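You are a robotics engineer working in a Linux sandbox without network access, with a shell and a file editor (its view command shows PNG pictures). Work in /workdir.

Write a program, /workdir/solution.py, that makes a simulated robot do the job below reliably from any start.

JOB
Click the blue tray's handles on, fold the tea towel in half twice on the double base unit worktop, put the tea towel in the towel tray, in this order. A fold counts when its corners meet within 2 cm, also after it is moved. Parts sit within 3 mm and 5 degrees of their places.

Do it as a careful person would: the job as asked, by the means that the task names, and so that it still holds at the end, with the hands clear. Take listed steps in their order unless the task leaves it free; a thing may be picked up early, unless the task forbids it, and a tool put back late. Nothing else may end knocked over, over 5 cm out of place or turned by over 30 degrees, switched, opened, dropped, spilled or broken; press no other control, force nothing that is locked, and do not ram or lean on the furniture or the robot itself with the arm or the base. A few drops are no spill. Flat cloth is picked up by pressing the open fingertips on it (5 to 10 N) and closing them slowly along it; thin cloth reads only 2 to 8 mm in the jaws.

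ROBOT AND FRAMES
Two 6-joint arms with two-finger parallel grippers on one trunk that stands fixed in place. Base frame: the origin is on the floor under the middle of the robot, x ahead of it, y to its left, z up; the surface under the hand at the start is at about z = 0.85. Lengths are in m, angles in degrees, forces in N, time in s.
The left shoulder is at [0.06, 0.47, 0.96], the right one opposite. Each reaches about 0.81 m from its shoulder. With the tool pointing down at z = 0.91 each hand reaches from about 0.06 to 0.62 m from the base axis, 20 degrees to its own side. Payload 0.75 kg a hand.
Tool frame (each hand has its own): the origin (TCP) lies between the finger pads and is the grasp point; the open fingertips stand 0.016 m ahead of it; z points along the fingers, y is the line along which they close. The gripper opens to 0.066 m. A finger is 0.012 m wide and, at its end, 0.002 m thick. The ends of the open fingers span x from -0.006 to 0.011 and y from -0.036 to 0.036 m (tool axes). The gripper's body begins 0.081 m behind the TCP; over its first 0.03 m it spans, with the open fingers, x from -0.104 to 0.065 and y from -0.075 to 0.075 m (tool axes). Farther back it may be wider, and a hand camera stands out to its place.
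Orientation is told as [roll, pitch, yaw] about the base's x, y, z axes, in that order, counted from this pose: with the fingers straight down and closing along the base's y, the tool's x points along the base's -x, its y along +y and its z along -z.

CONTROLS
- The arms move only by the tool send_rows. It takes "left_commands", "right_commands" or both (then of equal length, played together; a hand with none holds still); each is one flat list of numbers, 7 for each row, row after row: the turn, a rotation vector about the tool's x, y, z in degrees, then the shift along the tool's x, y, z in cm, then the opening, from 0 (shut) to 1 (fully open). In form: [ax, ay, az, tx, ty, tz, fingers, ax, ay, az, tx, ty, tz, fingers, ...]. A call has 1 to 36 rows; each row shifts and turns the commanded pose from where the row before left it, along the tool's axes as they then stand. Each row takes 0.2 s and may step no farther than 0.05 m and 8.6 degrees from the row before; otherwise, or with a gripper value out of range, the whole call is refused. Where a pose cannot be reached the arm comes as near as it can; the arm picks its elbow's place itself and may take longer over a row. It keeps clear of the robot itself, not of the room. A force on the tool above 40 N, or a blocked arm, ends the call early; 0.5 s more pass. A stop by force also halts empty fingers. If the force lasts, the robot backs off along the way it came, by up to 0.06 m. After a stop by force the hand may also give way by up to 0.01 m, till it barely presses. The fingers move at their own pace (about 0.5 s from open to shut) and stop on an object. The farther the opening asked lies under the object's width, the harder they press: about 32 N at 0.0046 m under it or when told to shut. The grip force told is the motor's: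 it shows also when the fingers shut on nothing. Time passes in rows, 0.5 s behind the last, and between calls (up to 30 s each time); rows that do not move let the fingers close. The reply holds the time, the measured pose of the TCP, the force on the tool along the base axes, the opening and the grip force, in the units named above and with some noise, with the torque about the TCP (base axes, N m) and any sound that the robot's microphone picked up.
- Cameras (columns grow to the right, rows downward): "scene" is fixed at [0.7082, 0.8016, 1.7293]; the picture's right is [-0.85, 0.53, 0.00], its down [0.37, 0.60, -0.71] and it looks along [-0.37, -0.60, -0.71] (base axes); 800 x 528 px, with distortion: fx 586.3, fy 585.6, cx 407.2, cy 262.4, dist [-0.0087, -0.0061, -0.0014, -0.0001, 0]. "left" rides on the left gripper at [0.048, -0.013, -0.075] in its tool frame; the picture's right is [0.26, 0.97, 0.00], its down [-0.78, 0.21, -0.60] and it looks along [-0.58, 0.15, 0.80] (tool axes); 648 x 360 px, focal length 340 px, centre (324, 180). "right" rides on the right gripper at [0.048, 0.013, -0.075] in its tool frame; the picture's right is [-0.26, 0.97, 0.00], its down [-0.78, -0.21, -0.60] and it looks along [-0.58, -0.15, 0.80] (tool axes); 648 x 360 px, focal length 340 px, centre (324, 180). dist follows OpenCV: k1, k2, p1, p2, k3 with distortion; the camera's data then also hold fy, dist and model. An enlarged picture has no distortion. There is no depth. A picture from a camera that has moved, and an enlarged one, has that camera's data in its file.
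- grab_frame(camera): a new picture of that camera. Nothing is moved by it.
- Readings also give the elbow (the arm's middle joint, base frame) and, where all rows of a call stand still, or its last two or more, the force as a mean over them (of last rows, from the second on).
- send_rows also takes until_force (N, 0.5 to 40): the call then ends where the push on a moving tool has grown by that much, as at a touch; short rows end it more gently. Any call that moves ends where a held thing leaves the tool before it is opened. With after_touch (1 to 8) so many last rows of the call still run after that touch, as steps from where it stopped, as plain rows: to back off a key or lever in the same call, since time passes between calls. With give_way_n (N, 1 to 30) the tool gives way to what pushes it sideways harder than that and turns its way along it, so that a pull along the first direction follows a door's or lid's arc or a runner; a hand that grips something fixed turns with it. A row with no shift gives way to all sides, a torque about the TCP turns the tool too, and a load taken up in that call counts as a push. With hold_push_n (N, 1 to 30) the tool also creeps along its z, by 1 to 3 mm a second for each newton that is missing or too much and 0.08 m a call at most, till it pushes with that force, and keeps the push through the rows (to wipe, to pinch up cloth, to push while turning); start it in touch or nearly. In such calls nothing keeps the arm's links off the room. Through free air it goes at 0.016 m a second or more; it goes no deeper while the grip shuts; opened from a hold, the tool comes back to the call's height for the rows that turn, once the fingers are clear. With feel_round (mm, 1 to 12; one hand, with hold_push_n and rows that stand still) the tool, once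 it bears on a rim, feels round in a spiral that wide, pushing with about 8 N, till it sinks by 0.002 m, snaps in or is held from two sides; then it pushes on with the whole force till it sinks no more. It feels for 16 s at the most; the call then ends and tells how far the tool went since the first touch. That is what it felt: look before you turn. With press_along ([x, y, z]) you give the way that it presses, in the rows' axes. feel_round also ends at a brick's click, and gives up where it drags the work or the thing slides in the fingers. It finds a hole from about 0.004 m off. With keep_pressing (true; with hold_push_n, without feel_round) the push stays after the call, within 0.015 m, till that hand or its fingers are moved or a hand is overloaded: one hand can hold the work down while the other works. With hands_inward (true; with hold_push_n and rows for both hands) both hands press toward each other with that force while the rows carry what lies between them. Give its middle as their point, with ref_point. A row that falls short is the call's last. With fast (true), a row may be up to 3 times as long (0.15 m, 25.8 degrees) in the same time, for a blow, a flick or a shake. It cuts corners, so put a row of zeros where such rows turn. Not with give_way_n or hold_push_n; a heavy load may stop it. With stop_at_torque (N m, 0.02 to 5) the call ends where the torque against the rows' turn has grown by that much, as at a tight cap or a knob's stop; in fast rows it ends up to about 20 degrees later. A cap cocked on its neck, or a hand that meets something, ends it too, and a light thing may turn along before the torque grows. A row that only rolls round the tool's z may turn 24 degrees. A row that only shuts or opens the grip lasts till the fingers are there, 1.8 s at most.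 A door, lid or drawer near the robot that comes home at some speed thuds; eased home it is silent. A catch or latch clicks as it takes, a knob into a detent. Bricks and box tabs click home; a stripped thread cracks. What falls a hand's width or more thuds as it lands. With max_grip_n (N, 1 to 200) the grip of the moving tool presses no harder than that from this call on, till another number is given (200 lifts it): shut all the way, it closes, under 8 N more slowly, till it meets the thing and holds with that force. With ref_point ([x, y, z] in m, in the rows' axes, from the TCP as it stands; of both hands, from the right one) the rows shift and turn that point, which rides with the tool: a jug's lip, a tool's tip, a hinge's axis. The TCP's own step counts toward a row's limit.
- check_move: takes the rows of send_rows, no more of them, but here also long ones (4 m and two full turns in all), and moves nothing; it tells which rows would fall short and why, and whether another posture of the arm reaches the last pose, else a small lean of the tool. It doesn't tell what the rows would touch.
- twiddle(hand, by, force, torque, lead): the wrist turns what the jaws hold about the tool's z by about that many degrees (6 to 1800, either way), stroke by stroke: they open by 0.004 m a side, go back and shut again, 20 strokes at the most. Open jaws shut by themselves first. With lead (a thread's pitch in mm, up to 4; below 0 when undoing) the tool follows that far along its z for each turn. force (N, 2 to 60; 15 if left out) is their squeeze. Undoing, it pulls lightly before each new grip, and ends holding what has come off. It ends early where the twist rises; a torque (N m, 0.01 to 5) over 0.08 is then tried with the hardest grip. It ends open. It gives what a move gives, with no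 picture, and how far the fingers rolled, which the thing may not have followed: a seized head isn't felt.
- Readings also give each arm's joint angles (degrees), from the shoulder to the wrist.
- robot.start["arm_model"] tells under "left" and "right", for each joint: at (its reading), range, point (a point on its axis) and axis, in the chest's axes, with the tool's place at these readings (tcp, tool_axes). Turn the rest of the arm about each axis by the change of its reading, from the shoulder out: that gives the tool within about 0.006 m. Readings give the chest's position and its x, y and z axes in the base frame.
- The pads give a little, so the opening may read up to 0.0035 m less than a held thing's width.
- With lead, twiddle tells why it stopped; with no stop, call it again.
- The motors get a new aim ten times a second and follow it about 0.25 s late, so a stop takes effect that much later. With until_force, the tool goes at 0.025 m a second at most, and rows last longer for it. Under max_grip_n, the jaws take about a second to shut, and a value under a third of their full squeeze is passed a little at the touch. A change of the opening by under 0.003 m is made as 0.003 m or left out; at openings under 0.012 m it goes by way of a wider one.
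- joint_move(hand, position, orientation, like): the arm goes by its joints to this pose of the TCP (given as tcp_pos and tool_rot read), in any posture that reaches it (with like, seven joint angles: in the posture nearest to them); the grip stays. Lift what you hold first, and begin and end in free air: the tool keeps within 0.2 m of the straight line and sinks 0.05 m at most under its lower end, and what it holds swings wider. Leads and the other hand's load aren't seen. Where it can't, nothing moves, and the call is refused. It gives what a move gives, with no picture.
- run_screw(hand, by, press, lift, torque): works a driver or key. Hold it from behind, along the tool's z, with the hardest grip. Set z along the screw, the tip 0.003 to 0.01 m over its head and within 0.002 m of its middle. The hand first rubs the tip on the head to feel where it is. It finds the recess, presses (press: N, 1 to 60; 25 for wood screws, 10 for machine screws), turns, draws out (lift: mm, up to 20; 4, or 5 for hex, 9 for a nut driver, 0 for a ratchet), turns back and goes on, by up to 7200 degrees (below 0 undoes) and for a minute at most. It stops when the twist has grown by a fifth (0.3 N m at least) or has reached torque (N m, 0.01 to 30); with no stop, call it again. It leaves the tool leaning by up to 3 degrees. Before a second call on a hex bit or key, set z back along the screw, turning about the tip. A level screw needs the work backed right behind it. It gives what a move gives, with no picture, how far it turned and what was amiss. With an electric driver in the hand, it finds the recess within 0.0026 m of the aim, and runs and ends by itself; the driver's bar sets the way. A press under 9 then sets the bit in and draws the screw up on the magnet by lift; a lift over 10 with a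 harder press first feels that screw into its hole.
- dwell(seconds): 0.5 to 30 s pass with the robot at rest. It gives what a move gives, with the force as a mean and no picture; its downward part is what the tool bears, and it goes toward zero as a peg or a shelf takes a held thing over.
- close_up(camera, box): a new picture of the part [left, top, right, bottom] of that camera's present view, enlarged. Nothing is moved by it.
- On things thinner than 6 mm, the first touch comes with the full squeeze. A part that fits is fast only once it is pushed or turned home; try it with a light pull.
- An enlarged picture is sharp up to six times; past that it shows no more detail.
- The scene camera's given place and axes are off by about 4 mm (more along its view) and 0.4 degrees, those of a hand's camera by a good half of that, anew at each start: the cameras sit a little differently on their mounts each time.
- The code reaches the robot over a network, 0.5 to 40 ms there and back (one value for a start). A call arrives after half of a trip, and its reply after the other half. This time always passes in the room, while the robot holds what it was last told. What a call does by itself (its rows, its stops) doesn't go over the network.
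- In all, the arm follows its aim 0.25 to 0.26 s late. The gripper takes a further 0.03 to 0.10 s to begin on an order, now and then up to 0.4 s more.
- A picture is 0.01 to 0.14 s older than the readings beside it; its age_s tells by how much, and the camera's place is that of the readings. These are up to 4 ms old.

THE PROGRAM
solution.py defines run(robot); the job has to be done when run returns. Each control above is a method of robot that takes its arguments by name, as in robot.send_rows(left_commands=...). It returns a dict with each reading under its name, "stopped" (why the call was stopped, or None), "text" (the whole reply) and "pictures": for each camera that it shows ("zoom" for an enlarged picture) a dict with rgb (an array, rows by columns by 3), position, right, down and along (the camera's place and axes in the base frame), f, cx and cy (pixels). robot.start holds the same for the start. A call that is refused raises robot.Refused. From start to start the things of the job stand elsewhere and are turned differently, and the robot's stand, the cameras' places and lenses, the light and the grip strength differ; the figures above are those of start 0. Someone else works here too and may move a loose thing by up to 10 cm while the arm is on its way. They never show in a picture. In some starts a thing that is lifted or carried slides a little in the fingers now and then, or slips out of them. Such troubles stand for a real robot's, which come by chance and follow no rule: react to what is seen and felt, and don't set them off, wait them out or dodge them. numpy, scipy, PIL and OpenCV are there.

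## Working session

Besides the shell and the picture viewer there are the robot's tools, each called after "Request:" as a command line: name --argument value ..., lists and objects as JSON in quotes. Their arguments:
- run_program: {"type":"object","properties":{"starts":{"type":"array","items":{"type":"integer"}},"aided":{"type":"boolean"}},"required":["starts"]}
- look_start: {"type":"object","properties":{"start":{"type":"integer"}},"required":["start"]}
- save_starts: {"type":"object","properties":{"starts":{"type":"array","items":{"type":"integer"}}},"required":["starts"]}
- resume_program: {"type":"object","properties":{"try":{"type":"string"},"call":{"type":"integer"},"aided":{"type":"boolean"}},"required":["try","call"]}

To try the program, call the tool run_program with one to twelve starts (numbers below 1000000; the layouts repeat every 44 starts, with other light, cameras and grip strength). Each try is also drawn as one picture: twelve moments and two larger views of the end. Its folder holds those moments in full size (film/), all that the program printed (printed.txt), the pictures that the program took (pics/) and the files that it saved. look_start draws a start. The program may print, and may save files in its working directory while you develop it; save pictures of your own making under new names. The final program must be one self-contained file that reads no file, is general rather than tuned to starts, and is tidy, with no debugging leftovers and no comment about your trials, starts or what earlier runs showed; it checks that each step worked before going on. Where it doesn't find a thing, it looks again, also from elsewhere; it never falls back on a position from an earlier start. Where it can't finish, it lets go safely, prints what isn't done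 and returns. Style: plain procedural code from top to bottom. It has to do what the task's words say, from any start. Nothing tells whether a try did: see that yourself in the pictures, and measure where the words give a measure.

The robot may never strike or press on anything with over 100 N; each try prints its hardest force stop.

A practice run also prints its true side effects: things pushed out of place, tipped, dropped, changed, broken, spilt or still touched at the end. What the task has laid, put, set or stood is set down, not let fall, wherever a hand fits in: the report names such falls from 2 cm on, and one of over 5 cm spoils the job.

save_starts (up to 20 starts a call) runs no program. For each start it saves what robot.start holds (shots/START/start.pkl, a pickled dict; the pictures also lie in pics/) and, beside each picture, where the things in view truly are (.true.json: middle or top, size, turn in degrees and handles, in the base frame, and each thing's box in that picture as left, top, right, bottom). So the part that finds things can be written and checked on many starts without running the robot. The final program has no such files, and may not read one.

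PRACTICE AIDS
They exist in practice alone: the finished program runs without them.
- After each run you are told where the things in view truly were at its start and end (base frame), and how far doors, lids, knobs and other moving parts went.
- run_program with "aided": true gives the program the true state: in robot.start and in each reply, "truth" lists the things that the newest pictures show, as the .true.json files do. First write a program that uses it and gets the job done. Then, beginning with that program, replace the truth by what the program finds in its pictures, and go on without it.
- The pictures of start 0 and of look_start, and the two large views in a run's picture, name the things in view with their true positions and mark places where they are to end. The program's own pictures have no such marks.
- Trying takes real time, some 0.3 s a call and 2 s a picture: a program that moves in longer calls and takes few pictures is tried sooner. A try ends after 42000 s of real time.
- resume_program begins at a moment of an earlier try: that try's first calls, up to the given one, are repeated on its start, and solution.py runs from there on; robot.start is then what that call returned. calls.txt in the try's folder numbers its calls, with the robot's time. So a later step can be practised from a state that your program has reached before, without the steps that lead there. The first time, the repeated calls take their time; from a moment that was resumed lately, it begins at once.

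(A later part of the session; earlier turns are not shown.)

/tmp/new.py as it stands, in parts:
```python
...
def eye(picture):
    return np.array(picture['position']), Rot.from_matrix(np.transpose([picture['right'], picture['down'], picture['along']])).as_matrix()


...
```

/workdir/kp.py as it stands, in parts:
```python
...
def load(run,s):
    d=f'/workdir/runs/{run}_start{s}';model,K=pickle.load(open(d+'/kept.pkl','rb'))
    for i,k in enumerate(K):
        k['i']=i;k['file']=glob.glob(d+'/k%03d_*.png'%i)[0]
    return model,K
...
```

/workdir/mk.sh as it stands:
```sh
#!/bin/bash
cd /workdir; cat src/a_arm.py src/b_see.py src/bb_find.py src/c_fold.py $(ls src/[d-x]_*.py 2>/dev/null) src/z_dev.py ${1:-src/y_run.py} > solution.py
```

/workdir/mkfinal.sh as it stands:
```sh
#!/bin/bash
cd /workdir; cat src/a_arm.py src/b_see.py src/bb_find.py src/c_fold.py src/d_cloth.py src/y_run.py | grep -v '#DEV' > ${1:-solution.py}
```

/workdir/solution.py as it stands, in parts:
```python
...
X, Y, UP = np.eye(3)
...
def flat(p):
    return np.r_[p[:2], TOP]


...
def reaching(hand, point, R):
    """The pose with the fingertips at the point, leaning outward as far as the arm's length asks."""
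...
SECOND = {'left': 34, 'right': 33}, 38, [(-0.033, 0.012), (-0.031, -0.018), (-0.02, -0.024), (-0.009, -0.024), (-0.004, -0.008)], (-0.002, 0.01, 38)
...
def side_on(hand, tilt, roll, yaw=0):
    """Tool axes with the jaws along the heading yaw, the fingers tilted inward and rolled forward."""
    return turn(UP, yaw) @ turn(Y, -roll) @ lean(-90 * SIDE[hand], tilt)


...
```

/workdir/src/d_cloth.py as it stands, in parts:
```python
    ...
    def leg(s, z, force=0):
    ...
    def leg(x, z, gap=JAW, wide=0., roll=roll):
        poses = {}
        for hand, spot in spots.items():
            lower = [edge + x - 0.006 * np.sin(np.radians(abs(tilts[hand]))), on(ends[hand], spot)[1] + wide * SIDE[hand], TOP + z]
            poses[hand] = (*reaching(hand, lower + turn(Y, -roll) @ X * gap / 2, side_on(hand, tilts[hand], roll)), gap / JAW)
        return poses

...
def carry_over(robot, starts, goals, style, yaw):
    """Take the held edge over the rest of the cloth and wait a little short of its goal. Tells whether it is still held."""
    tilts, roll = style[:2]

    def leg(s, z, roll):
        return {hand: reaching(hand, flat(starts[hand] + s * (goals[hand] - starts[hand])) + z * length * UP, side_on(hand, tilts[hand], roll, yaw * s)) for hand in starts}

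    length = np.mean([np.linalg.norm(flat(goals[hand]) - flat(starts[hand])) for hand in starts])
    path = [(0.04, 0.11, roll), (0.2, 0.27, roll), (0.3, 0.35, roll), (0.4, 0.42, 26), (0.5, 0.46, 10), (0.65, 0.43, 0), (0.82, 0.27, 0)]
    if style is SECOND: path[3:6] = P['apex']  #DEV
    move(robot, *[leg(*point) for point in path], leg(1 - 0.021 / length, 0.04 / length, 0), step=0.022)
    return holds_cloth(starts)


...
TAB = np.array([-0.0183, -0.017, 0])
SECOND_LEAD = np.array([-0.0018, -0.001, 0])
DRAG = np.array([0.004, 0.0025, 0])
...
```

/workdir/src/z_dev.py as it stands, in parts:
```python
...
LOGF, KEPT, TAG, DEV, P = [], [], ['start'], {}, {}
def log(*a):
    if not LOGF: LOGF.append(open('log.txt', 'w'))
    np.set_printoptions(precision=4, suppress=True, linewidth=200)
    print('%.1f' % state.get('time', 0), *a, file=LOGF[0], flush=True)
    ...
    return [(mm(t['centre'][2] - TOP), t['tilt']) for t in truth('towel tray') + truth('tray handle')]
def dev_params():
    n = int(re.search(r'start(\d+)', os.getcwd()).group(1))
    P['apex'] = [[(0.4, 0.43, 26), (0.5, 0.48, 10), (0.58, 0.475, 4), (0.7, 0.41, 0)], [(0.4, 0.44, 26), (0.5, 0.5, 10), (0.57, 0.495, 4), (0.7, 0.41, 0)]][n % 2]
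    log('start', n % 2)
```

```bash
cd /workdir; python - <<'E'
p='src/d_cloth.py'; s=open(p).read()
s=s.replace("""    if style is SECOND: path[3:6] = P['apex']  #DEV
""","")
old=s[s.index("    def leg(s, z, roll):\n        return {hand: reaching(hand, flat(starts"):s.index("    path = [(0.04, 0.11")]
new='''    def leg(s, z, roll):
        return {hand: reaching(hand, flat(starts[hand]) + s * span + z * np.linalg.norm(span) * UP, side_on(hand, tilts[hand], roll, yaw * s)) for hand, span in spans.items()}

    spans = {hand: flat(goals[hand]) - flat(starts[hand]) for hand in starts}
    length = np.linalg.norm(list(spans.values()), axis=1).mean()
'''
s=s.replace(old,new)
s=s.replace("SECOND_LEAD = np.array([-0.0018, -0.001, 0])","SECOND_LEAD = np.array([-0.0028, -0.0007, 0])")
open(p,'w').write(s)
p='src/z_dev.py'; s=open(p).read()
s=s[:s.index("def dev_params():")]+"def dev_params():\n    log('start', 0)\n"
open(p,'w').write(s)
E
sed -n '/^def carry_over/,/^def lay_down/p' src/d_cloth.py; ./mk.sh; python -m py_compile solution.py; LIM=0.006 python dry.py 0 7 14 2>&1 | tail -20
```

```text
def carry_over(robot, starts, goals, style, yaw):
    """Take the held edge over the rest of the cloth and wait a little short of its goal. Tells whether it is still held."""
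    tilts, roll = style[:2]

    def leg(s, z, roll):
        return {hand: reaching(hand, flat(starts[hand]) + s * span + z * np.linalg.norm(span) * UP, side_on(hand, tilts[hand], roll, yaw * s)) for hand, span in spans.items()}

    spans = {hand: flat(goals[hand]) - flat(starts[hand]) for hand in starts}
    length = np.linalg.norm(list(spans.values()), axis=1).mean()
    path = [(0.04, 0.11, roll), (0.2, 0.27, roll), (0.3, 0.35, roll), (0.4, 0.42, 26), (0.5, 0.46, 10), (0.65, 0.43, 0), (0.82, 0.27, 0)]
    move(robot, *[leg(*point) for point in path], leg(1 - 0.021 / length, 0.04 / length, 0), step=0.022)
    return holds_cloth(starts)


def lay_down(robot, goals, style, yaw, floor):
-- 0 calls 107 t 225
    singular left 5 #82 fold_again/carry_over; tray right 2 #104 lay_in_tray
-- 7 calls 111 t 227
    bowl left 6 #67 fold_once/carry_over; singular left 4 #82 take_strip_end/take; tray right 2 #108 lay_in_tray
-- 14 calls 107 t 228
    tray right 2 #65 fold_once/lay_down; tray right 5 #71 take_strip_end/slide; singular left 1 #82 fold_again/carry_over; tray right 2 #84 fold_again/lay_down; tray right 1 #104 lay_in_tray
```

Request:
run_program --starts '[2027,2030,2051,2039,2025,2031,2038,2040,2047,2059,2063,2065]' --aided true

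```text
start 2027: the program ran to its end; ended at 273 s after 183 calls; force stops 0; side effects: none; picture: runs/042_start2027/film.png
truly, at the start (base frame, m): towel tray middle [0.404, -0.266, 0.876], turned -91.0 degrees; tray handle middle [0.395, -0.211, 0.877], turned -95.0 degrees; tray handle middle [0.393, -0.301, 0.877], turned -87.0 degrees; tea towel middle [0.469, 0.101, 0.851], its own corners [[0.287, 0.276, 0.855], [0.333, -0.085, 0.854], [0.632, -0.064, 0.852], [0.587, 0.297, 0.851]], 100% lying open; double base unit worktop top [0.598, 0.235, 0.85], turned -90.0 degrees; cloth tray top [0.404, -0.266, 0.854], turned -91.0 degrees; steel mixing bowl middle [0.43, 0.44, 0.912], turned -90.0 degrees; kettle switch middle [0.6, -0.319, 0.888], turned to 0.0 degrees (shut 0.0, open 14.0)
truly, at the end (base frame, m): towel tray middle [0.404, -0.267, 0.876], turned -91.0 degrees; tray handle middle [0.407, -0.139, 0.913], turned -91.0 degrees; tray handle middle [0.4, -0.395, 0.913], turned -92.0 degrees; tea towel middle [0.408, -0.263, 0.859], its own corners [[0.491, -0.176, 0.856], [0.484, -0.183, 0.86], [0.492, -0.177, 0.863], [0.481, -0.187, 0.855]], 28% lying open; double base unit worktop top [0.598, 0.235, 0.85], turned -90.0 degrees; cloth tray top [0.404, -0.267, 0.854], turned -91.0 degrees; steel mixing bowl middle [0.43, 0.44, 0.912], turned -90.0 degrees
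truly, parts that move: kettle switch turns from 0 (shut) to 14 (open) degrees: 0 at the start, 0 to 0 on the way, 0 at the end; food waste caddy lid turns from 0 (shut) to 108 (open) degrees: -0 at the start, -0 to -0 on the way, -0 at the end; right double base unit door turns from 0 (shut) to 108 (open) degrees: 0 at the start, 0 to 0 on the way, 0 at the end; kettle lid turns from 0 (shut) to 82 (open) degrees: -0 at the start, -0 to -0 on the way, -0 at the end; food waste caddy handle turns from -94 (shut) to 94 (open) degrees: -94 at the start, -94 to -94 on the way, -94 at the end; left double base unit door turns from 0 (shut) to 108 (open) degrees: 0 at the start, 0 to 0 on the way, 0 at the end; top drawer slides from 0 (shut) to 565 (open) mm: 0 at the start, 0 to 0 on the way, 0 at the end; second drawer slides from 0 (shut) to 565 (open) mm: 0 at the start, 0 to 0 on the way, 0 at the end

start 2030: the program ran to its end; ended at 291 s after 189 calls; force stops 0; side effects: none; picture: runs/042_start2030/film.png
truly, at the start (base frame, m): towel tray middle [0.394, -0.27, 0.876], turned -87.0 degrees; tray handle middle [0.381, -0.216, 0.877], turned -91.0 degrees; tray handle middle [0.385, -0.306, 0.877], turned -83.0 degrees; tea towel middle [0.449, 0.099, 0.851], its own corners [[0.27, 0.277, 0.855], [0.309, -0.084, 0.854], [0.609, -0.068, 0.852], [0.571, 0.293, 0.851]], 100% lying open; double base unit worktop top [0.598, 0.235, 0.85], turned -90.0 degrees; cloth tray top [0.394, -0.27, 0.854], turned -87.0 degrees; kettle switch middle [0.6, -0.319, 0.888], turned to 0.0 degrees (shut 0.0, open 14.0); kettle lid middle [0.709, -0.303, 1.065], turned to -0.0 degrees (shut 0.0, open 82.0)
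truly, at the end (base frame, m): towel tray middle [0.394, -0.266, 0.876], turned -87.0 degrees; tray handle middle [0.387, -0.138, 0.913], turned -87.0 degrees; tray handle middle [0.401, -0.394, 0.913], turned -87.0 degrees; tea towel middle [0.392, -0.265, 0.86], its own corners [[0.46, -0.163, 0.855], [0.451, -0.177, 0.86], [0.464, -0.172, 0.861], [0.46, -0.177, 0.855]], 28% lying open; double base unit worktop top [0.598, 0.235, 0.85], turned -90.0 degrees; cloth tray top [0.394, -0.266, 0.854], turned -87.0 degrees; steel mixing bowl middle [0.43, 0.44, 0.912], turned -90.0 degrees
truly, parts that move: kettle switch turns from 0 (shut) to 14 (open) degrees: 0 at the start, 0 to 0 on the way, 0 at the end; kettle lid turns from 0 (shut) to 82 (open) degrees: -0 at the start, -0 to -0 on the way, -0 at the end; food waste caddy lid turns from 0 (shut) to 108 (open) degrees: -0 at the start, -0 to -0 on the way, -0 at the end; food waste caddy handle turns from -94 (shut) to 94 (open) degrees: -94 at the start, -94 to -94 on the way, -94 at the end; left double base unit door turns from 0 (shut) to 108 (open) degrees: 0 at the start, 0 to 0 on the way, 0 at the end; right double base unit door turns from 0 (shut) to 108 (open) degrees: 0 at the start, 0 to 0 on the way, 0 at the end; top drawer slides from 0 (shut) to 565 (open) mm: 0 at the start, 0 to 0 on the way, 0 at the end; second drawer slides from 0 (shut) to 565 (open) mm: 0 at the start, 0 to 0 on the way, 0 at the end

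start 2051: the program ran to its end; ended at 307 s after 201 calls; force stops 0; side effects: none; picture: runs/042_start2051/film.png
truly, at the start (base frame, m): towel tray middle [0.437, -0.371, 0.876], turned -84.0 degrees; tray handle middle [0.421, -0.317, 0.877], turned -88.0 degrees; tray handle middle [0.431, -0.407, 0.877], turned -80.0 degrees; tea towel middle [0.48, 0.042, 0.851], its own corners [[0.299, 0.218, 0.855], [0.342, -0.143, 0.854], [0.642, -0.124, 0.852], [0.6, 0.237, 0.851]], 100% lying open; double base unit worktop top [0.648, 0.185, 0.85], turned -90.0 degrees; cloth tray top [0.437, -0.371, 0.854], turned -84.0 degrees; steel mixing bowl middle [0.48, 0.39, 0.912], turned -90.0 degrees; food waste caddy lid middle [0.779, 0.38, 1.045], turned to -0.0 degrees (shut 0.0, open 108.0); food waste caddy middle [0.78, 0.38, 0.944], turned -90.0 degrees
truly, at the end (base frame, m): towel tray middle [0.436, -0.372, 0.876], turned -84.0 degrees; tray handle middle [0.421, -0.245, 0.913], turned -84.0 degrees; tray handle middle [0.45, -0.499, 0.913], turned -83.0 degrees; tea towel middle [0.441, -0.375, 0.859], its own corners [[0.511, -0.278, 0.855], [0.505, -0.288, 0.859], [0.51, -0.28, 0.864], [0.508, -0.291, 0.855]], 29% lying open; double base unit worktop top [0.648, 0.185, 0.85], turned -90.0 degrees; cloth tray top [0.436, -0.372, 0.854], turned -84.0 degrees; steel mixing bowl middle [0.48, 0.39, 0.912], turned -90.0 degrees
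truly, parts that move: food waste caddy lid turns from 0 (shut) to 108 (open) degrees: -0 at the start, -0 to -0 on the way, -0 at the end; kettle switch turns from 0 (shut) to 14 (open) degrees: 0 at the start, 0 to 0 on the way, 0 at the end; kettle lid turns from 0 (shut) to 82 (open) degrees: -0 at the start, -0 to -0 on the way, -0 at the end; food waste caddy handle turns from -94 (shut) to 94 (open) degrees: -94 at the start, -94 to -94 on the way, -94 at the end; left double base unit door turns from 0 (shut) to 108 (open) degrees: 0 at the start, 0 to 0 on the way, 0 at the end; right double base unit door turns from 0 (shut) to 108 (open) degrees: 0 at the start, 0 to 0 on the way, 0 at the end; top drawer slides from 0 (shut) to 565 (open) mm: 0 at the start, 0 to 0 on the way, 0 at the end; second drawer slides from 0 (shut) to 565 (open) mm: 0 at the start, 0 to 0 on the way, 0 at the end

start 2039: the program ran to its end; ended at 287 s after 183 calls; force stops 0; side effects: none; picture: runs/042_start2039/film.png
truly, at the start (base frame, m): towel tray middle [0.39, -0.334, 0.876], turned -96.0 degrees; tray handle middle [0.386, -0.279, 0.877], turned -100.0 degrees; tray handle middle [0.376, -0.368, 0.877], turned -92.0 degrees; tea towel middle [0.473, 0.039, 0.851], its own corners [[0.291, 0.213, 0.855], [0.336, -0.147, 0.854], [0.636, -0.125, 0.852], [0.591, 0.235, 0.851]], 100% lying open; double base unit worktop top [0.598, 0.185, 0.85], turned -90.0 degrees; cloth tray top [0.39, -0.334, 0.854], turned -96.0 degrees; steel mixing bowl middle [0.43, 0.39, 0.912], turned -90.0 degrees; food waste caddy lid middle [0.729, 0.38, 1.045], turned to -0.0 degrees (shut 0.0, open 108.0); kettle switch middle [0.6, -0.369, 0.888],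 turned to 0.0 degrees (shut 0.0, open 14.0); food waste caddy middle [0.73, 0.38, 0.944], turned -90.0 degrees; kettle lid middle [0.709, -0.354, 1.065], turned to -0.0 degrees (shut 0.0, open 82.0); mug middle [0.59, -0.54, 0.897], turned -120.0 degrees; electric kettle middle [0.699, -0.38, 0.964], turned -110.0 degrees; food waste caddy handle middle [0.824, 0.38, 1.003], turned to -94.0 degrees (shut -94.0, open 94.0)
truly, at the end (base frame, m): towel tray middle [0.39, -0.335, 0.876], turned -96.0 degrees; tray handle middle [0.402, -0.208, 0.913], turned -96.0 degrees; tray handle middle [0.377, -0.462, 0.913], turned -95.0 degrees; tea towel middle [0.397, -0.333, 0.859], its own corners [[0.487, -0.253, 0.855], [0.479, -0.259, 0.859], [0.485, -0.253, 0.864], [0.479, -0.265, 0.855]], 28% lying open; double base unit worktop top [0.598, 0.185, 0.85], turned -90.0 degrees; cloth tray top [0.39, -0.335, 0.854], turned -96.0 degrees; steel mixing bowl middle [0.43, 0.39, 0.912], turned -90.0 degrees
truly, parts that move: food waste caddy lid turns from 0 (shut) to 108 (open) degrees: -0 at the start, -0 to -0 on the way, -0 at the end; kettle switch turns from 0 (shut) to 14 (open) degrees: 0 at the start, 0 to 0 on the way, 0 at the end; kettle lid turns from 0 (shut) to 82 (open) degrees: -0 at the start, -0 to -0 on the way, -0 at the end; food waste caddy handle turns from -94 (shut) to 94 (open) degrees: -94 at the start, -94 to -94 on the way, -94 at the end; right double base unit door turns from 0 (shut) to 108 (open) degrees: 0 at the start, 0 to 0 on the way, 0 at the end; left double base unit door turns from 0 (shut) to 108 (open) degrees: 0 at the start, 0 to 0 on the way, 0 at the end; top drawer slides from 0 (shut) to 565 (open) mm: 0 at the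 start, 0 to 0 on the way, 0 at the end; second drawer slides from 0 (shut) to 565 (open) mm: 0 at the start, 0 to 0 on the way, 0 at the end

start 2025: the program ran to its end; ended at 275 s after 179 calls; force stops 0; side effects: none; picture: runs/042_start2025/film.png
truly, at the start (base frame, m): towel tray middle [0.4, -0.301, 0.876], turned -88.0 degrees; tray handle middle [0.388, -0.247, 0.877], turned -92.0 degrees; tray handle middle [0.391, -0.337, 0.877], turned -84.0 degrees; tea towel middle [0.424, 0.088, 0.851], its own corners [[0.252, 0.273, 0.855], [0.277, -0.09, 0.854], [0.577, -0.086, 0.852], [0.553, 0.277, 0.851]], 100% lying open; double base unit worktop top [0.598, 0.235, 0.85], turned -90.0 degrees; cloth tray top [0.4, -0.301, 0.854], turned -88.0 degrees; kettle switch middle [0.6, -0.319, 0.888], turned to 0.0 degrees (shut 0.0, open 14.0); kettle lid middle [0.709, -0.304, 1.065], turned to -0.0 degrees (shut 0.0, open 82.0)
truly, at the end (base frame, m): towel tray middle [0.401, -0.301, 0.876], turned -87.0 degrees; tray handle middle [0.395, -0.173, 0.913], turned -87.0 degrees; tray handle middle [0.407, -0.429, 0.913], turned -87.0 degrees; tea towel middle [0.404, -0.302, 0.859], its own corners [[0.483, -0.208, 0.855], [0.473, -0.219, 0.859], [0.479, -0.211, 0.864], [0.476, -0.221, 0.855]], 29% lying open; double base unit worktop top [0.598, 0.235, 0.85], turned -90.0 degrees; cloth tray top [0.401, -0.301, 0.854], turned -87.0 degrees; steel mixing bowl middle [0.43, 0.44, 0.912], turned -90.0 degrees
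truly, parts that move: kettle switch turns from 0 (shut) to 14 (open) degrees: 0 at the start, 0 to 0 on the way, 0 at the end; kettle lid turns from 0 (shut) to 82 (open) degrees: -0 at the start, -0 to -0 on the way, -0 at the end; food waste caddy lid turns from 0 (shut) to 108 (open) degrees: -0 at the start, -0 to -0 on the way, -0 at the end; food waste caddy handle turns from -94 (shut) to 94 (open) degrees: -94 at the start, -94 to -94 on the way, -94 at the end; right double base unit door turns from 0 (shut) to 108 (open) degrees: 0 at the start, 0 to 0 on the way, 0 at the end; left double base unit door turns from 0 (shut) to 108 (open) degrees: 0 at the start, 0 to 0 on the way, 0 at the end; top drawer slides from 0 (shut) to 565 (open) mm: 0 at the start, 0 to 0 on the way, 0 at the end; second drawer slides from 0 (shut) to 565 (open) mm: 0 at the start, 0 to 0 on the way, 0 at the end

start 2031: the program ran to its end; ended at 275 s after 182 calls; force stops 0; side effects: none; picture: runs/042_start2031/film.png
truly, at the start (base frame, m): towel tray middle [0.45, -0.37, 0.876], turned -90.0 degrees; tray handle middle [0.44, -0.315, 0.877], turned -94.0 degrees; tray handle middle [0.44, -0.405, 0.877], turned -86.0 degrees; tea towel middle [0.487, 0.007, 0.851], its own corners [[0.314, 0.191, 0.855], [0.341, -0.171, 0.854], [0.641, -0.166, 0.852], [0.615, 0.197, 0.851]], 100% lying open; double base unit worktop top [0.648, 0.135, 0.85], turned -90.0 degrees; cloth tray top [0.45, -0.37, 0.854], turned -90.0 degrees; kettle switch middle [0.65, -0.419, 0.888], turned to 0.0 degrees (shut 0.0, open 14.0); steel mixing bowl middle [0.48, 0.34, 0.912], turned -90.0 degrees; kettle lid middle [0.759, -0.403, 1.065], turned to -0.0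 degrees (shut 0.0, open 82.0); mug middle [0.64, -0.59, 0.897], turned -120.0 degrees
truly, at the end (base frame, m): towel tray middle [0.449, -0.37, 0.876], turned -90.0 degrees; tray handle middle [0.449, -0.242, 0.913], turned -90.0 degrees; tray handle middle [0.448, -0.498, 0.913], turned -90.0 degrees; tea towel middle [0.45, -0.367, 0.86], its own corners [[0.53, -0.272, 0.855], [0.521, -0.286, 0.861], [0.529, -0.282, 0.866], [0.523, -0.284, 0.855]], 27% lying open; double base unit worktop top [0.648, 0.135, 0.85], turned -90.0 degrees; cloth tray top [0.449, -0.37, 0.854], turned -90.0 degrees; steel mixing bowl middle [0.48, 0.34, 0.912], turned -90.0 degrees
truly, parts that move: kettle switch turns from 0 (shut) to 14 (open) degrees: 0 at the start, 0 to 0 on the way, 0 at the end; kettle lid turns from 0 (shut) to 82 (open) degrees: -0 at the start, -0 to -0 on the way, -0 at the end; food waste caddy lid turns from 0 (shut) to 108 (open) degrees: -0 at the start, -0 to -0 on the way, -0 at the end; food waste caddy handle turns from -94 (shut) to 94 (open) degrees: -94 at the start, -94 to -94 on the way, -94 at the end; right double base unit door turns from 0 (shut) to 108 (open) degrees: 0 at the start, 0 to 0 on the way, 0 at the end; left double base unit door turns from 0 (shut) to 108 (open) degrees: 0 at the start, 0 to 0 on the way, 0 at the end; top drawer slides from 0 (shut) to 565 (open) mm: 0 at the start, 0 to 0 on the way, 0 at the end; second drawer slides from 0 (shut) to 565 (open) mm: 0 at the start, 0 to 0 on the way, 0 at the end

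start 2038: the program ran to its end; ended at 269 s after 178 calls; force stops 0; side effects: none; picture: runs/042_start2038/film.png
truly, at the start (base frame, m): towel tray middle [0.42, -0.204, 0.876], turned 93.0 degrees; tray handle middle [0.432, -0.259, 0.877], turned 89.0 degrees; tray handle middle [0.428, -0.169, 0.877], turned 97.0 degrees; tea towel middle [0.45, 0.138, 0.851], its own corners [[0.278, 0.323, 0.855], [0.303, -0.04, 0.854], [0.603, -0.036, 0.852], [0.579, 0.327, 0.851]], 100% lying open; double base unit worktop top [0.598, 0.285, 0.85], turned -90.0 degrees; cloth tray top [0.42, -0.204, 0.854], turned 93.0 degrees; kettle switch middle [0.6, -0.269, 0.888], turned to 0.0 degrees (shut 0.0, open 14.0); mug middle [0.59, -0.44, 0.897], turned -120.0 degrees; kettle lid middle [0.709, -0.253, 1.065], turned to -0.0 degrees (shut 0.0, open 82.0); electric kettle middle [0.699, -0.28, 0.964], turned -110.0 degrees; kettle base middle [0.71, -0.25, 0.861], turned -110.0 degrees
truly, at the end (base frame, m): towel tray middle [0.419, -0.202, 0.876], turned 93.0 degrees; tray handle middle [0.425, -0.33, 0.913], turned 93.0 degrees; tray handle middle [0.413, -0.075, 0.913], turned 93.0 degrees; tea towel middle [0.421, -0.193, 0.859], its own corners [[0.5, -0.1, 0.855], [0.492, -0.113, 0.86], [0.495, -0.103, 0.865], [0.497, -0.114, 0.855]], 28% lying open; double base unit worktop top [0.598, 0.285, 0.85], turned -90.0 degrees; cloth tray top [0.419, -0.202, 0.854], turned 93.0 degrees; steel mixing bowl middle [0.43, 0.49, 0.912], turned -90.0 degrees
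truly, parts that move: kettle switch turns from 0 (shut) to 14 (open) degrees: 0 at the start, 0 to 0 on the way, 0 at the end; kettle lid turns from 0 (shut) to 82 (open) degrees: -0 at the start, -0 to -0 on the way, -0 at the end; right double base unit door turns from 0 (shut) to 108 (open) degrees: 0 at the start, 0 to 0 on the way, 0 at the end; food waste caddy lid turns from 0 (shut) to 108 (open) degrees: -0 at the start, -0 to -0 on the way, -0 at the end; food waste caddy handle turns from -94 (shut) to 94 (open) degrees: -94 at the start, -94 to -94 on the way, -94 at the end; left double base unit door turns from 0 (shut) to 108 (open) degrees: 0 at the start, 0 to 0 on the way, 0 at the end; top drawer slides from 0 (shut) to 565 (open) mm: 0 at the start, 0 to 0 on the way, 0 at the end; second drawer slides from 0 (shut) to 565 (open) mm: 0 at the start, 0 to 0 on the way, 0 at the end

start 2040: the program ran to its end; ended at 285 s after 189 calls; force stops 0; side effects: none; picture: runs/042_start2040/film.png
truly, at the start (base frame, m): towel tray middle [0.389, -0.317, 0.876], turned 98.0 degrees; tray handle middle [0.407, -0.37, 0.877], turned 94.0 degrees; tray handle middle [0.394, -0.28, 0.877], turned 102.0 degrees; tea towel middle [0.431, 0.144, 0.851], its own corners [[0.268, 0.337, 0.855], [0.275, -0.026, 0.854], [0.576, -0.037, 0.852], [0.569, 0.327, 0.851]], 100% lying open; double base unit worktop top [0.598, 0.285, 0.85], turned -90.0 degrees; cloth tray top [0.389, -0.317, 0.854], turned 98.0 degrees; mug middle [0.59, -0.44, 0.897], turned -120.0 degrees; kettle switch middle [0.6, -0.269, 0.888], turned to 0.0 degrees (shut 0.0, open 14.0); kettle lid middle [0.709, -0.254, 1.065], turned to -0.0 degrees (shut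 0.0, open 82.0); electric kettle middle [0.699, -0.28, 0.964], turned -110.0 degrees; tumbler middle [0.62, -0.6, 0.896], turned -90.0 degrees; top drawer middle [0.528, -0.375, 0.726], slid to 0.0 (shut 0.0, open 0.565); kettle base middle [0.71, -0.25, 0.861], turned -110.0 degrees
truly, at the end (base frame, m): towel tray middle [0.387, -0.314, 0.876], turned 98.0 degrees; tray handle middle [0.405, -0.441, 0.913], turned 97.0 degrees; tray handle middle [0.369, -0.187, 0.913], turned 97.0 degrees; tea towel middle [0.387, -0.314, 0.859], its own corners [[0.453, -0.211, 0.855], [0.445, -0.225, 0.86], [0.451, -0.217, 0.865], [0.453, -0.225, 0.855]], 29% lying open; double base unit worktop top [0.598, 0.285, 0.85], turned -90.0 degrees; cloth tray top [0.387, -0.314, 0.854], turned 98.0 degrees; steel mixing bowl middle [0.43, 0.49, 0.912], turned -90.0 degrees
truly, parts that move: kettle switch turns from 0 (shut) to 14 (open) degrees: 0 at the start, 0 to 0 on the way, 0 at the end; kettle lid turns from 0 (shut) to 82 (open) degrees: -0 at the start, -0 to -0 on the way, -0 at the end; top drawer slides from 0 (shut) to 565 (open) mm: 0 at the start, 0 to 0 on the way, 0 at the end; right double base unit door turns from 0 (shut) to 108 (open) degrees: 0 at the start, 0 to 0 on the way, 0 at the end; food waste caddy lid turns from 0 (shut) to 108 (open) degrees: -0 at the start, -0 to -0 on the way, -0 at the end; food waste caddy handle turns from -94 (shut) to 94 (open) degrees: -94 at the start, -94 to -94 on the way, -94 at the end; second drawer slides from 0 (shut) to 565 (open) mm: 0 at the start, 0 to 0 on the way, 0 at the end; third drawer slides from 0 (shut) to 565 (open) mm: 0 at the start, 0 to 0 on the way, 0 at the end

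start 2047: the program ran to its end; ended at 318 s after 194 calls; force stops 0; side effects: none; picture: runs/042_start2047/film.png
truly, at the start (base frame, m): towel tray middle [0.369, -0.27, 0.876], turned 172.0 degrees; tray handle middle [0.425, -0.267, 0.877], turned 168.0 degrees; tray handle middle [0.335, -0.255, 0.877], turned 176.0 degrees; tea towel middle [0.457, 0.105, 0.851], its own corners [[0.281, 0.285, 0.855], [0.315, -0.076, 0.854], [0.615, -0.065, 0.852], [0.581, 0.297, 0.851]], 100% lying open; double base unit worktop top [0.598, 0.235, 0.85], turned -90.0 degrees; cloth tray top [0.369, -0.27, 0.854], turned 172.0 degrees; kettle switch middle [0.6, -0.319, 0.888], turned to 0.0 degrees (shut 0.0, open 14.0); kettle lid middle [0.709, -0.304, 1.065], turned to -0.0 degrees (shut 0.0, open 82.0); mug middle [0.59, -0.49, 0.897], turned -120.0 degrees; electric kettle middle [0.699, -0.33, 0.964], turned -110.0 degrees; kettle base middle [0.71, -0.3, 0.861], turned -110.0 degrees
truly, at the end (base frame, m): towel tray middle [0.371, -0.269, 0.876], turned 173.0 degrees; tray handle middle [0.498, -0.285, 0.913], turned 173.0 degrees; tray handle middle [0.244, -0.253, 0.913], turned 172.0 degrees; tea towel middle [0.369, -0.27, 0.859], its own corners [[0.289, -0.178, 0.855], [0.301, -0.186, 0.86], [0.299, -0.175, 0.862], [0.3, -0.185, 0.855]], 29% lying open; double base unit worktop top [0.598, 0.235, 0.85], turned -90.0 degrees; cloth tray top [0.371, -0.269, 0.854], turned 173.0 degrees; steel mixing bowl middle [0.43, 0.44, 0.912], turned -90.0 degrees
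truly, parts that move: kettle switch turns from 0 (shut) to 14 (open) degrees: 0 at the start, 0 to 0 on the way, 0 at the end; kettle lid turns from 0 (shut) to 82 (open) degrees: -0 at the start, -0 to -0 on the way, -0 at the end; food waste caddy lid turns from 0 (shut) to 108 (open) degrees: -0 at the start, -0 to -0 on the way, -0 at the end; right double base unit door turns from 0 (shut) to 108 (open) degrees: 0 at the start, 0 to 0 on the way, 0 at the end; food waste caddy handle turns from -94 (shut) to 94 (open) degrees: -94 at the start, -94 to -94 on the way, -94 at the end; left double base unit door turns from 0 (shut) to 108 (open) degrees: 0 at the start, 0 to 0 on the way, 0 at the end; top drawer slides from 0 (shut) to 565 (open) mm: 0 at the start, 0 to 0 on the way, 0 at the end; second drawer slides from 0 (shut) to 565 (open) mm: 0 at the start, 0 to 0 on the way, 0 at the end

start 2059: the program ran to its end; ended at 293 s after 184 calls; force stops 0; side effects: none; picture: runs/042_start2059/film.png
truly, at the start (base frame, m): towel tray middle [0.434, -0.261, 0.876], turned 0.0 degrees; tray handle middle [0.379, -0.271, 0.877], turned -4.0 degrees; tray handle middle [0.469, -0.271, 0.877], turned 4.0 degrees; tea towel middle [0.475, 0.077, 0.851], its own corners [[0.302, 0.261, 0.855], [0.329, -0.102, 0.854], [0.629, -0.095, 0.852], [0.603, 0.267, 0.851]], 100% lying open; double base unit worktop top [0.598, 0.235, 0.85], turned -90.0 degrees; cloth tray top [0.434, -0.261, 0.854], turned 0.0 degrees; kettle switch middle [0.6, -0.319, 0.888], turned to 0.0 degrees (shut 0.0, open 14.0); mug middle [0.59, -0.49, 0.897], turned -120.0 degrees; kettle lid middle [0.709, -0.304, 1.065], turned to -0.0 degrees (shut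 0.0, open 82.0); electric kettle middle [0.699, -0.33, 0.964], turned -110.0 degrees; top drawer middle [0.528, -0.425, 0.726], slid to 0.0 (shut 0.0, open 0.565)
truly, at the end (base frame, m): towel tray middle [0.434, -0.261, 0.876], turned 0.0 degrees; tray handle middle [0.306, -0.261, 0.913], turned 0.0 degrees; tray handle middle [0.562, -0.26, 0.913], turned 0.0 degrees; tea towel middle [0.44, -0.26, 0.861], its own corners [[0.341, -0.188, 0.855], [0.354, -0.193, 0.86], [0.346, -0.186, 0.864], [0.356, -0.194, 0.855]], 27% lying open; double base unit worktop top [0.598, 0.235, 0.85], turned -90.0 degrees; cloth tray top [0.434, -0.261, 0.854], turned 0.0 degrees; steel mixing bowl middle [0.43, 0.44, 0.912], turned -90.0 degrees
truly, parts that move: kettle switch turns from 0 (shut) to 14 (open) degrees: 0 at the start, 0 to 0 on the way, 0 at the end; kettle lid turns from 0 (shut) to 82 (open) degrees: -0 at the start, -0 to -0 on the way, -0 at the end; top drawer slides from 0 (shut) to 565 (open) mm: 0 at the start, 0 to 0 on the way, 0 at the end; food waste caddy lid turns from 0 (shut) to 108 (open) degrees: -0 at the start, -0 to -0 on the way, -0 at the end; food waste caddy handle turns from -94 (shut) to 94 (open) degrees: -94 at the start, -94 to -94 on the way, -94 at the end; right double base unit door turns from 0 (shut) to 108 (open) degrees: 0 at the start, 0 to 0 on the way, 0 at the end; second drawer slides from 0 (shut) to 565 (open) mm: 0 at the start, 0 to 0 on the way, 0 at the end; left double base unit door turns from 0 (shut) to 108 (open) degrees: 0 at the start, 0 to 0 on the way, 0 at the end

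start 2063: the program ran to its end; ended at 294 s after 183 calls; force stops 0; side effects: none; picture: runs/042_start2063/film.png
truly, at the start (base frame, m): towel tray middle [0.422, -0.287, 0.876], turned 171.0 degrees; tray handle middle [0.478, -0.286, 0.877], turned 167.0 degrees; tray handle middle [0.389, -0.272, 0.877], turned 175.0 degrees; tea towel middle [0.45, 0.038, 0.851], its own corners [[0.278, 0.223, 0.855], [0.303, -0.14, 0.854], [0.603, -0.136, 0.852], [0.579, 0.227, 0.851]], 100% lying open; double base unit worktop top [0.598, 0.185, 0.85], turned -90.0 degrees; cloth tray top [0.422, -0.287, 0.854], turned 171.0 degrees; kettle switch middle [0.6, -0.369, 0.888], turned to 0.0 degrees (shut 0.0, open 14.0); kettle lid middle [0.709, -0.353, 1.065], turned to -0.0 degrees (shut 0.0, open 82.0); mug middle [0.59, -0.54, 0.897], turned -120.0 degrees; steel mixing bowl middle [0.43, 0.39, 0.912], turned -90.0 degrees; electric kettle middle [0.699, -0.38, 0.964], turned -110.0 degrees
truly, at the end (base frame, m): towel tray middle [0.42, -0.288, 0.876], turned 171.0 degrees; tray handle middle [0.547, -0.308, 0.913], turned 171.0 degrees; tray handle middle [0.294, -0.269, 0.913], turned 171.0 degrees; tea towel middle [0.428, -0.29, 0.861], its own corners [[0.345, -0.198, 0.855], [0.357, -0.21, 0.86], [0.349, -0.203, 0.864], [0.359, -0.203, 0.855]], 27% lying open; double base unit worktop top [0.598, 0.185, 0.85], turned -90.0 degrees; cloth tray top [0.42, -0.288, 0.854], turned 171.0 degrees; steel mixing bowl middle [0.43, 0.39, 0.912], turned -90.0 degrees
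truly, parts that move: kettle switch turns from 0 (shut) to 14 (open) degrees: 0 at the start, 0 to 0 on the way, 0 at the end; kettle lid turns from 0 (shut) to 82 (open) degrees: -0 at the start, -0 to -0 on the way, -0 at the end; right double base unit door turns from 0 (shut) to 108 (open) degrees: 0 at the start, 0 to 0 on the way, 0 at the end; food waste caddy lid turns from 0 (shut) to 108 (open) degrees: -0 at the start, -0 to -0 on the way, -0 at the end; food waste caddy handle turns from -94 (shut) to 94 (open) degrees: -94 at the start, -94 to -94 on the way, -94 at the end; left double base unit door turns from 0 (shut) to 108 (open) degrees: 0 at the start, 0 to 0 on the way, 0 at the end; top drawer slides from 0 (shut) to 565 (open) mm: 0 at the start, 0 to 0 on the way, 0 at the end; second drawer slides from 0 (shut) to 565 (open) mm: 0 at the start, 0 to 0 on the way, 0 at the end

start 2065: the program ran to its end; ended at 281 s after 188 calls; force stops 0; side effects: none; picture: runs/042_start2065/film.png
truly, at the start (base frame, m): towel tray middle [0.429, -0.327, 0.876], turned 82.0 degrees; tray handle middle [0.431, -0.383, 0.877], turned 78.0 degrees; tray handle middle [0.444, -0.294, 0.877], turned 86.0 degrees; tea towel middle [0.522, 0.085, 0.851], its own corners [[0.355, 0.275, 0.855], [0.37, -0.088, 0.854], [0.67, -0.093, 0.852], [0.656, 0.27, 0.851]], 100% lying open; double base unit worktop top [0.648, 0.235, 0.85], turned -90.0 degrees; cloth tray top [0.429, -0.327, 0.854], turned 82.0 degrees
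truly, at the end (base frame, m): towel tray middle [0.43, -0.328, 0.876], turned 81.0 degrees; tray handle middle [0.411, -0.455, 0.913], turned 81.0 degrees; tray handle middle [0.449, -0.201, 0.913], turned 82.0 degrees; tea towel middle [0.434, -0.323, 0.859], its own corners [[0.53, -0.254, 0.855], [0.521, -0.258, 0.862], [0.527, -0.254, 0.868], [0.522, -0.261, 0.855]], 28% lying open; double base unit worktop top [0.648, 0.235, 0.85], turned -90.0 degrees; cloth tray top [0.43, -0.328, 0.854], turned 81.0 degrees; steel mixing bowl middle [0.48, 0.44, 0.912], turned -90.0 degrees
truly, parts that move: kettle switch turns from 0 (shut) to 14 (open) degrees: 0 at the start, 0 to 0 on the way, 0 at the end; food waste caddy lid turns from 0 (shut) to 108 (open) degrees: -0 at the start, -0 to -0 on the way, -0 at the end; kettle lid turns from 0 (shut) to 82 (open) degrees: -0 at the start, -0 to -0 on the way, -0 at the end; food waste caddy handle turns from -94 (shut) to 94 (open) degrees: -94 at the start, -94 to -94 on the way, -94 at the end; right double base unit door turns from 0 (shut) to 108 (open) degrees: 0 at the start, 0 to 0 on the way, 0 at the end; left double base unit door turns from 0 (shut) to 108 (open) degrees: 0 at the start, 0 to 0 on the way, 0 at the end; top drawer slides from 0 (shut) to 565 (open) mm: 0 at the start, 0 to 0 on the way, 0 at the end; second drawer slides from 0 (shut) to 565 (open) mm: 0 at the start, 0 to 0 on the way, 0 at the end
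```

```bash
cd /workdir; python st3.py 042 | cut -c1-200; python dec.py 042 | cut -c1-60,130-170; python st1.py 042 | tail -3 | cut -c1-200; grep -h "UNDONE\|PACKET\|HOVER" runs/042_*/log.txt | paste - - -
```

```text
           f: along 0 1 2 | shift along 0 1 2 | shift across 0 1 2 | over | tabs held | tabs hang | sink | w | f e
042 2025   rt 0  13   0   9 |   1  -0   0 |   1   2   4 |  31  22  32  20 |  31  21  34  15 |  31  20  33  14 |   1   0   1 | 0.0036 | 15.1 15.4
042 2027   rt 0  15   8  18 |  -1  -3  -3 |   2   1   1 |  29  25  34  15 |  30  26  38  11 |  29  26  38  11 |   1   0  -1 | 0.0035 | 20.3 16.9
042 2030   rt 0  11   0  12 |   0  -5  -5 |   3   7   5 |  31  23  35  20 |  30  22  35  16 |  30  22  35  16 |   0   0   1 | 0.0036 | 14.8 17.4
042 2031   rt 0  14  -0   8 |   0  -3  -2 |   2   3   3 |  31  23  31  20 |  34  25  35  18 |  33  24  34  17 |  -1  -1  -3 | 0.0036 | 15.9 17.7
042 2038   rt 0  13   0  11 |  -0  -3  -4 |   3   2   3 |  31  24  35  20 |  27  20  33  14 |  26  18  31  13 |  -2   0   2 | 0.0036 | 16.6 16.1
042 2039   rt 0  15   6  16 |  -1  -2  -3 |   3   4   5 |  28  25  35  17 |  30  25  36  12 |  31  26  38  13 |   1   0   2 | 0.0032 | 18.5 16.2
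042 2040   rt 0  12  -3   7 |  -0  -2  -2 |   3   4   4 |  31  21  31  21 |  33  21  34  19 |  31  19  32  17 |   1   0   1 | 0.0036 | 15.3 16.9
042 2047   rt 0  13   1  10 |  -1  -2  -2 |   1  -1   0 |  29  23  33  19 |  32  25  36  16 |  34  25  36  18 |  -2  -1  -1 | 0.0036 | 14.2 15.3
042 2051   rt 0  11   2  12 |   1  -2  -2 |  -1  -1   1 |  29  23  34  18 |  33  28  40  17 |  33  28  40  17 |   1   1  -2 | 0.0033 | 17.0 14.4
042 2059   rt 0  14   6  16 |   1  -4  -3 |   2   3   3 |  25  21  31  13 |  25  19  31   8 |  24  18  30   7 |   0   2   4 | 0.0035 | 19.2 16.2
042 2063   rt 0  14   1  11 |  -1  -5  -5 |   3   3   3 |  30  20  30  19 |  31  21  33  14 |  30  20  32  13 |   1   1   0 | 0.0037 | 16.3 17.7
042 2065   rt 0  17   3   9 |  -6  -2  -1 |  -1   5   4 |  33  26  33  19 |  17  28  38  20 |  16  29  38  19 |  -1   1  -6 | 0.0050 | 16.8 15.6
f mean [[13.477762817902187, 2.9088143704408984, 0.16666666666666682], [2.0628037028212054, 0.7466865304060742, 5.833333333333339], [11.579296137486624, -0.5266679710186624, 10.750000000000012]] 
f sd [[1.6, 2.1, 0.4], [3.2, 2.4, 0.9], [3.1, 4.1, 1.9]]
                  mx    my    ex    ey   m1x   m1y   m2x   m  trz  lagx  lagy   yaw  free
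042_start2025   -1.0   1.0   1.5  -1.0  -1.0   0.0   5.0  -1-15.0   5.0  -1.0  -7.3 354.0
042_start2027    4.0  -4.0   0.0  -4.0   2.0   1.0   4.0   1-17.5   5.0  10.0  -5.8 353.0
042_start2030   -3.0  -4.0   0.5  -2.5   2.0   1.0   2.0   1-16.0   5.0  -3.0  -8.6 355.0
042_start2031   -5.0  -2.0   0.5  -3.0  -1.0   0.0   9.0   1-13.5   3.0   1.0  -5.5 357.0
042_start2038    1.0   2.0   0.5  -1.5   3.0   3.0   5.0  -3-13.0   8.0   5.0 -10.1 354.0
042_start2039    2.0  -3.0   2.5  -1.0  -1.0   1.0  -1.0   1-15.5   8.0  10.0  -7.7 354.0
042_start2040   -2.0   3.0   0.5  -3.0   1.0   1.0   4.0   0-15.0   8.0   5.0  -5.4 355.0
042_start2047   -4.0  -3.0   0.5  -3.0   1.0   1.0   6.0  -1-15.0   6.0   1.0 -10.5 357.0
042_start2051    3.0   0.0   1.0  -3.0   1.0   1.0   3.0   0-15.0   5.0   7.0  -9.6 353.0
042_start2059    0.0  -6.0   1.0  -2.5   1.0   0.0   4.0   0-15.5   7.0   8.0  -6.4 354.0
042_start2063    0.0   2.0   2.5  -1.5   0.0   0.0   3.0  -4-17.0   5.0   1.0  -9.9 354.0
042_start2065   -3.0  -1.0   0.5  -1.5   2.0   1.0   4.0   1-13.0   5.0   5.0  -5.6 355.0
mean            -0.7  -1.2   1.0  -2.3   0.8   0.8   4.0  -0-15.1   5.8   4.1  -7.7 354.6
sd               2.7   2.7   0.8   0.9   1.3   0.8   2.3   1  1.4   1.5   4.1   1.9   1.3
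corr along      0.48 -0.88 -0.05 -0.31  0.11 -0.10 -0.35  0.-0.46  0.02  0.53  0.10 -0.34
along 0.7799999999999999 2.743452812303017
sd               2.2   1.0   1.7   2.6   1.2   2.4   1.9   0.4   0.8   1.3   1.0   1.5   1.8   2.5   1.5   1.4   1.8   1.1   2.5   3.0   0.5   2.0   1.3   3.2   0.8   2.3
corr            1.00 -0.11  0.10 -0.14  0.20  0.66  0.72  0.19 -0.25  0.81 -0.09  0.21  0.14  1.00  0.24 -0.19 -0.05  0.02  0.53  0.53 -0.30 -0.22  0.47  0.35 -0.04 -0.40
L/R corr 0.5506523813739316
199.7 HOVER 0.87 [-1, 1, 0]	212.9 PACKET [5, -5, 0] -2.7	274.8 UNDONE []
198.2 HOVER 1.0 [2, 0, 0]	210.5 PACKET [11, -6, 0] -0.5	272.9 UNDONE []
201.8 HOVER 0.86 [2, 1, 0]	219.2 PACKET [1, -9, 0] 0.2	290.7 UNDONE []
197.9 HOVER 0.96 [0, 0, 0]	214.2 PACKET [5, -7, 0] -0.3	275.0 UNDONE []
196.2 HOVER 0.26 [3, -1, 0]	208.7 PACKET [11, -2, 0] -0.9	269.0 UNDONE []
209.2 HOVER 0.97 [0, 0, 0]	225.6 PACKET [3, -6, 0] 0.7	286.7 UNDONE []
196.0 HOVER 0.0 [4, 2, 0]	212.5 PACKET [4, -3, 0] 0.8	285.3 UNDONE []
240.4 HOVER 0.94 [1, 1, 0]	257.2 PACKET [3, -9, 0] -0.3	317.7 UNDONE []
231.7 HOVER 1.0 [2, 0, 0]	244.6 PACKET [8, -4, 0] 0.3	306.5 UNDONE []
220.6 HOVER 0.84 [2, 0, 0]	233.3 PACKET [5, -9, 0] -1.6	293.4 UNDONE []
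215.4 HOVER 0.91 [0, 0, 0]	232.0 PACKET [5, -8, 0] -3.3	293.9 UNDONE []
203.7 HOVER 0.93 [2, 1, 0]	220.2 PACKET [5, -3, 0] 0.1	280.8 UNDONE []
```

```bash
cd /workdir; python dec.py 038 039 040 041 042 >/dev/null; python - <<'E'
import numpy as np, itertools
R=np.load('/tmp/dec.npy'); cols='mx my ex ey m1x m1y m2x m2y hx hy tex tey dnx dny fallx fally plx ply trx trz lagx lagy yaw free'.split()
D={c:R[:,i] for i,c in enumerate(cols)}
run=np.repeat([0,1,2,3,4],12)
B=np.eye(5)[run]
D['rx']=D['mx']+D['m1x']*(run<3); D['ry']=D['my']+D['m1y']*(run<3)
obs=['hx','hy','plx','ply','lagx','lagy','yaw','free']
for y in ('rx','ry'):
    out=[]
    for k in (0,1,2,3):
        for S in itertools.combinations([o for o in obs if o!=y],k):
            A=np.c_[B,*[D[s]-D[s].mean() for s in S]] if S else B
            c=np.linalg.lstsq(A,D[y],rcond=None)[0]; H=A@np.linalg.pinv(A); r=(D[y]-A@c)/(1-np.diag(H))
            out.append((k,r.std(),S,c[5:].round(2)))
    print(y)
    for k in range(4):
        for o in sorted([o for o in out if o[0]==k],key=lambda o:o[1])[:2]: print('  ',round(o[1],2),o[2],o[3])
    print('  ',{c:round(np.corrcoef(D[y]-B@np.linalg.lstsq(B,D[y],rcond=None)[0],D[c])[0,1],2) for c in cols})
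E
python st1.py 042 | tail -4 | head -2| cut -c1-200
```

```text
rx
   3.13 () []
   2.93 ('free',) [-0.78]
   3.08 ('ply',) [0.41]
   2.76 ('plx', 'free') [ 0.62 -1.42]
   2.87 ('yaw', 'free') [ 0.35 -0.87]
   2.66 ('plx', 'lagx', 'free') [ 0.92  0.49 -1.66]
   2.73 ('plx', 'yaw', 'free') [ 0.56  0.27 -1.42]
   {'mx': np.float64(0.84), 'my': np.float64(0.06), 'ex': np.float64(0.14), 'ey': np.float64(0.12), 'm1x': np.float64(-0.16), 'm1y': np.float64(-0.11), 'm2x': np.float64(-0.61), 'm2y': np.float64(0.18), 'hx': np.float64(0.19), 'hy': np.float64(0.08), 'tex': np.float64(0.38), 'tey': np.float64(-0.06), 'dnx': np.float64(0.08), 'dny': np.float64(-0.02), 'fallx': np.float64(0.4), 'fally': np.float64(0.17), 'plx': np.float64(0.01), 'ply': np.float64(0.22), 'trx': np.float64(-0.06), 'trz': np.float64(-0.12), 'lagx': np.float64(0.1), 'lagy': np.float64(0.08), 'yaw': np.float64(0.17), 'free': np.float64(-0.4)}
ry
   2.32 () []
   2.28 ('lagx',) [0.28]
   2.3 ('ply',) [0.26]
   2.26 ('ply', 'lagx') [0.25 0.27]
   2.29 ('plx', 'lagx') [0.13 0.35]
   2.28 ('ply', 'lagx', 'free') [0.3  0.28 0.2 ]
   2.28 ('plx', 'ply', 'lagx') [0.13 0.25 0.34]
   {'mx': np.float64(0.06), 'my': np.float64(0.72), 'ex': np.float64(0.39), 'ey': np.float64(0.43), 'm1x': np.float64(-0.1), 'm1y': np.float64(-0.06), 'm2x': np.float64(-0.14), 'm2y': np.float64(-0.23), 'hx': np.float64(-0.04), 'hy': np.float64(-0.03), 'tex': np.float64(-0.1), 'tey': np.float64(0.37), 'dnx': np.float64(-0.14), 'dny': np.float64(0.29), 'fallx': np.float64(-0.01), 'fally': np.float64(0.22), 'plx': np.float64(-0.0), 'ply': np.float64(0.19), 'trx': np.float64(-0.36), 'trz': np.float64(0.25), 'lagx': np.float64(0.26), 'lagy': np.float64(0.06), 'yaw': np.float64(0.06), 'free': np.float64(0.05)}
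mean             6.5  10.0  12.8   9.1  19.5  17.3   4.6  -1.0  -0.5   0.1   9.4   0.2  12.4  -6.9  12.2  10.9  13.9  15.7  17.7   6.8   0.5   3.0  -0.4   9.0   0.0  12.1
sd               2.2   1.0   1.7   2.6   1.2   2.4   1.9   0.4   0.8   1.3   1.0   1.5   1.8   2.5   1.5   1.4   1.8   1.1   2.5   3.0   0.5   2.0   1.3   3.2   0.8   2.3
```

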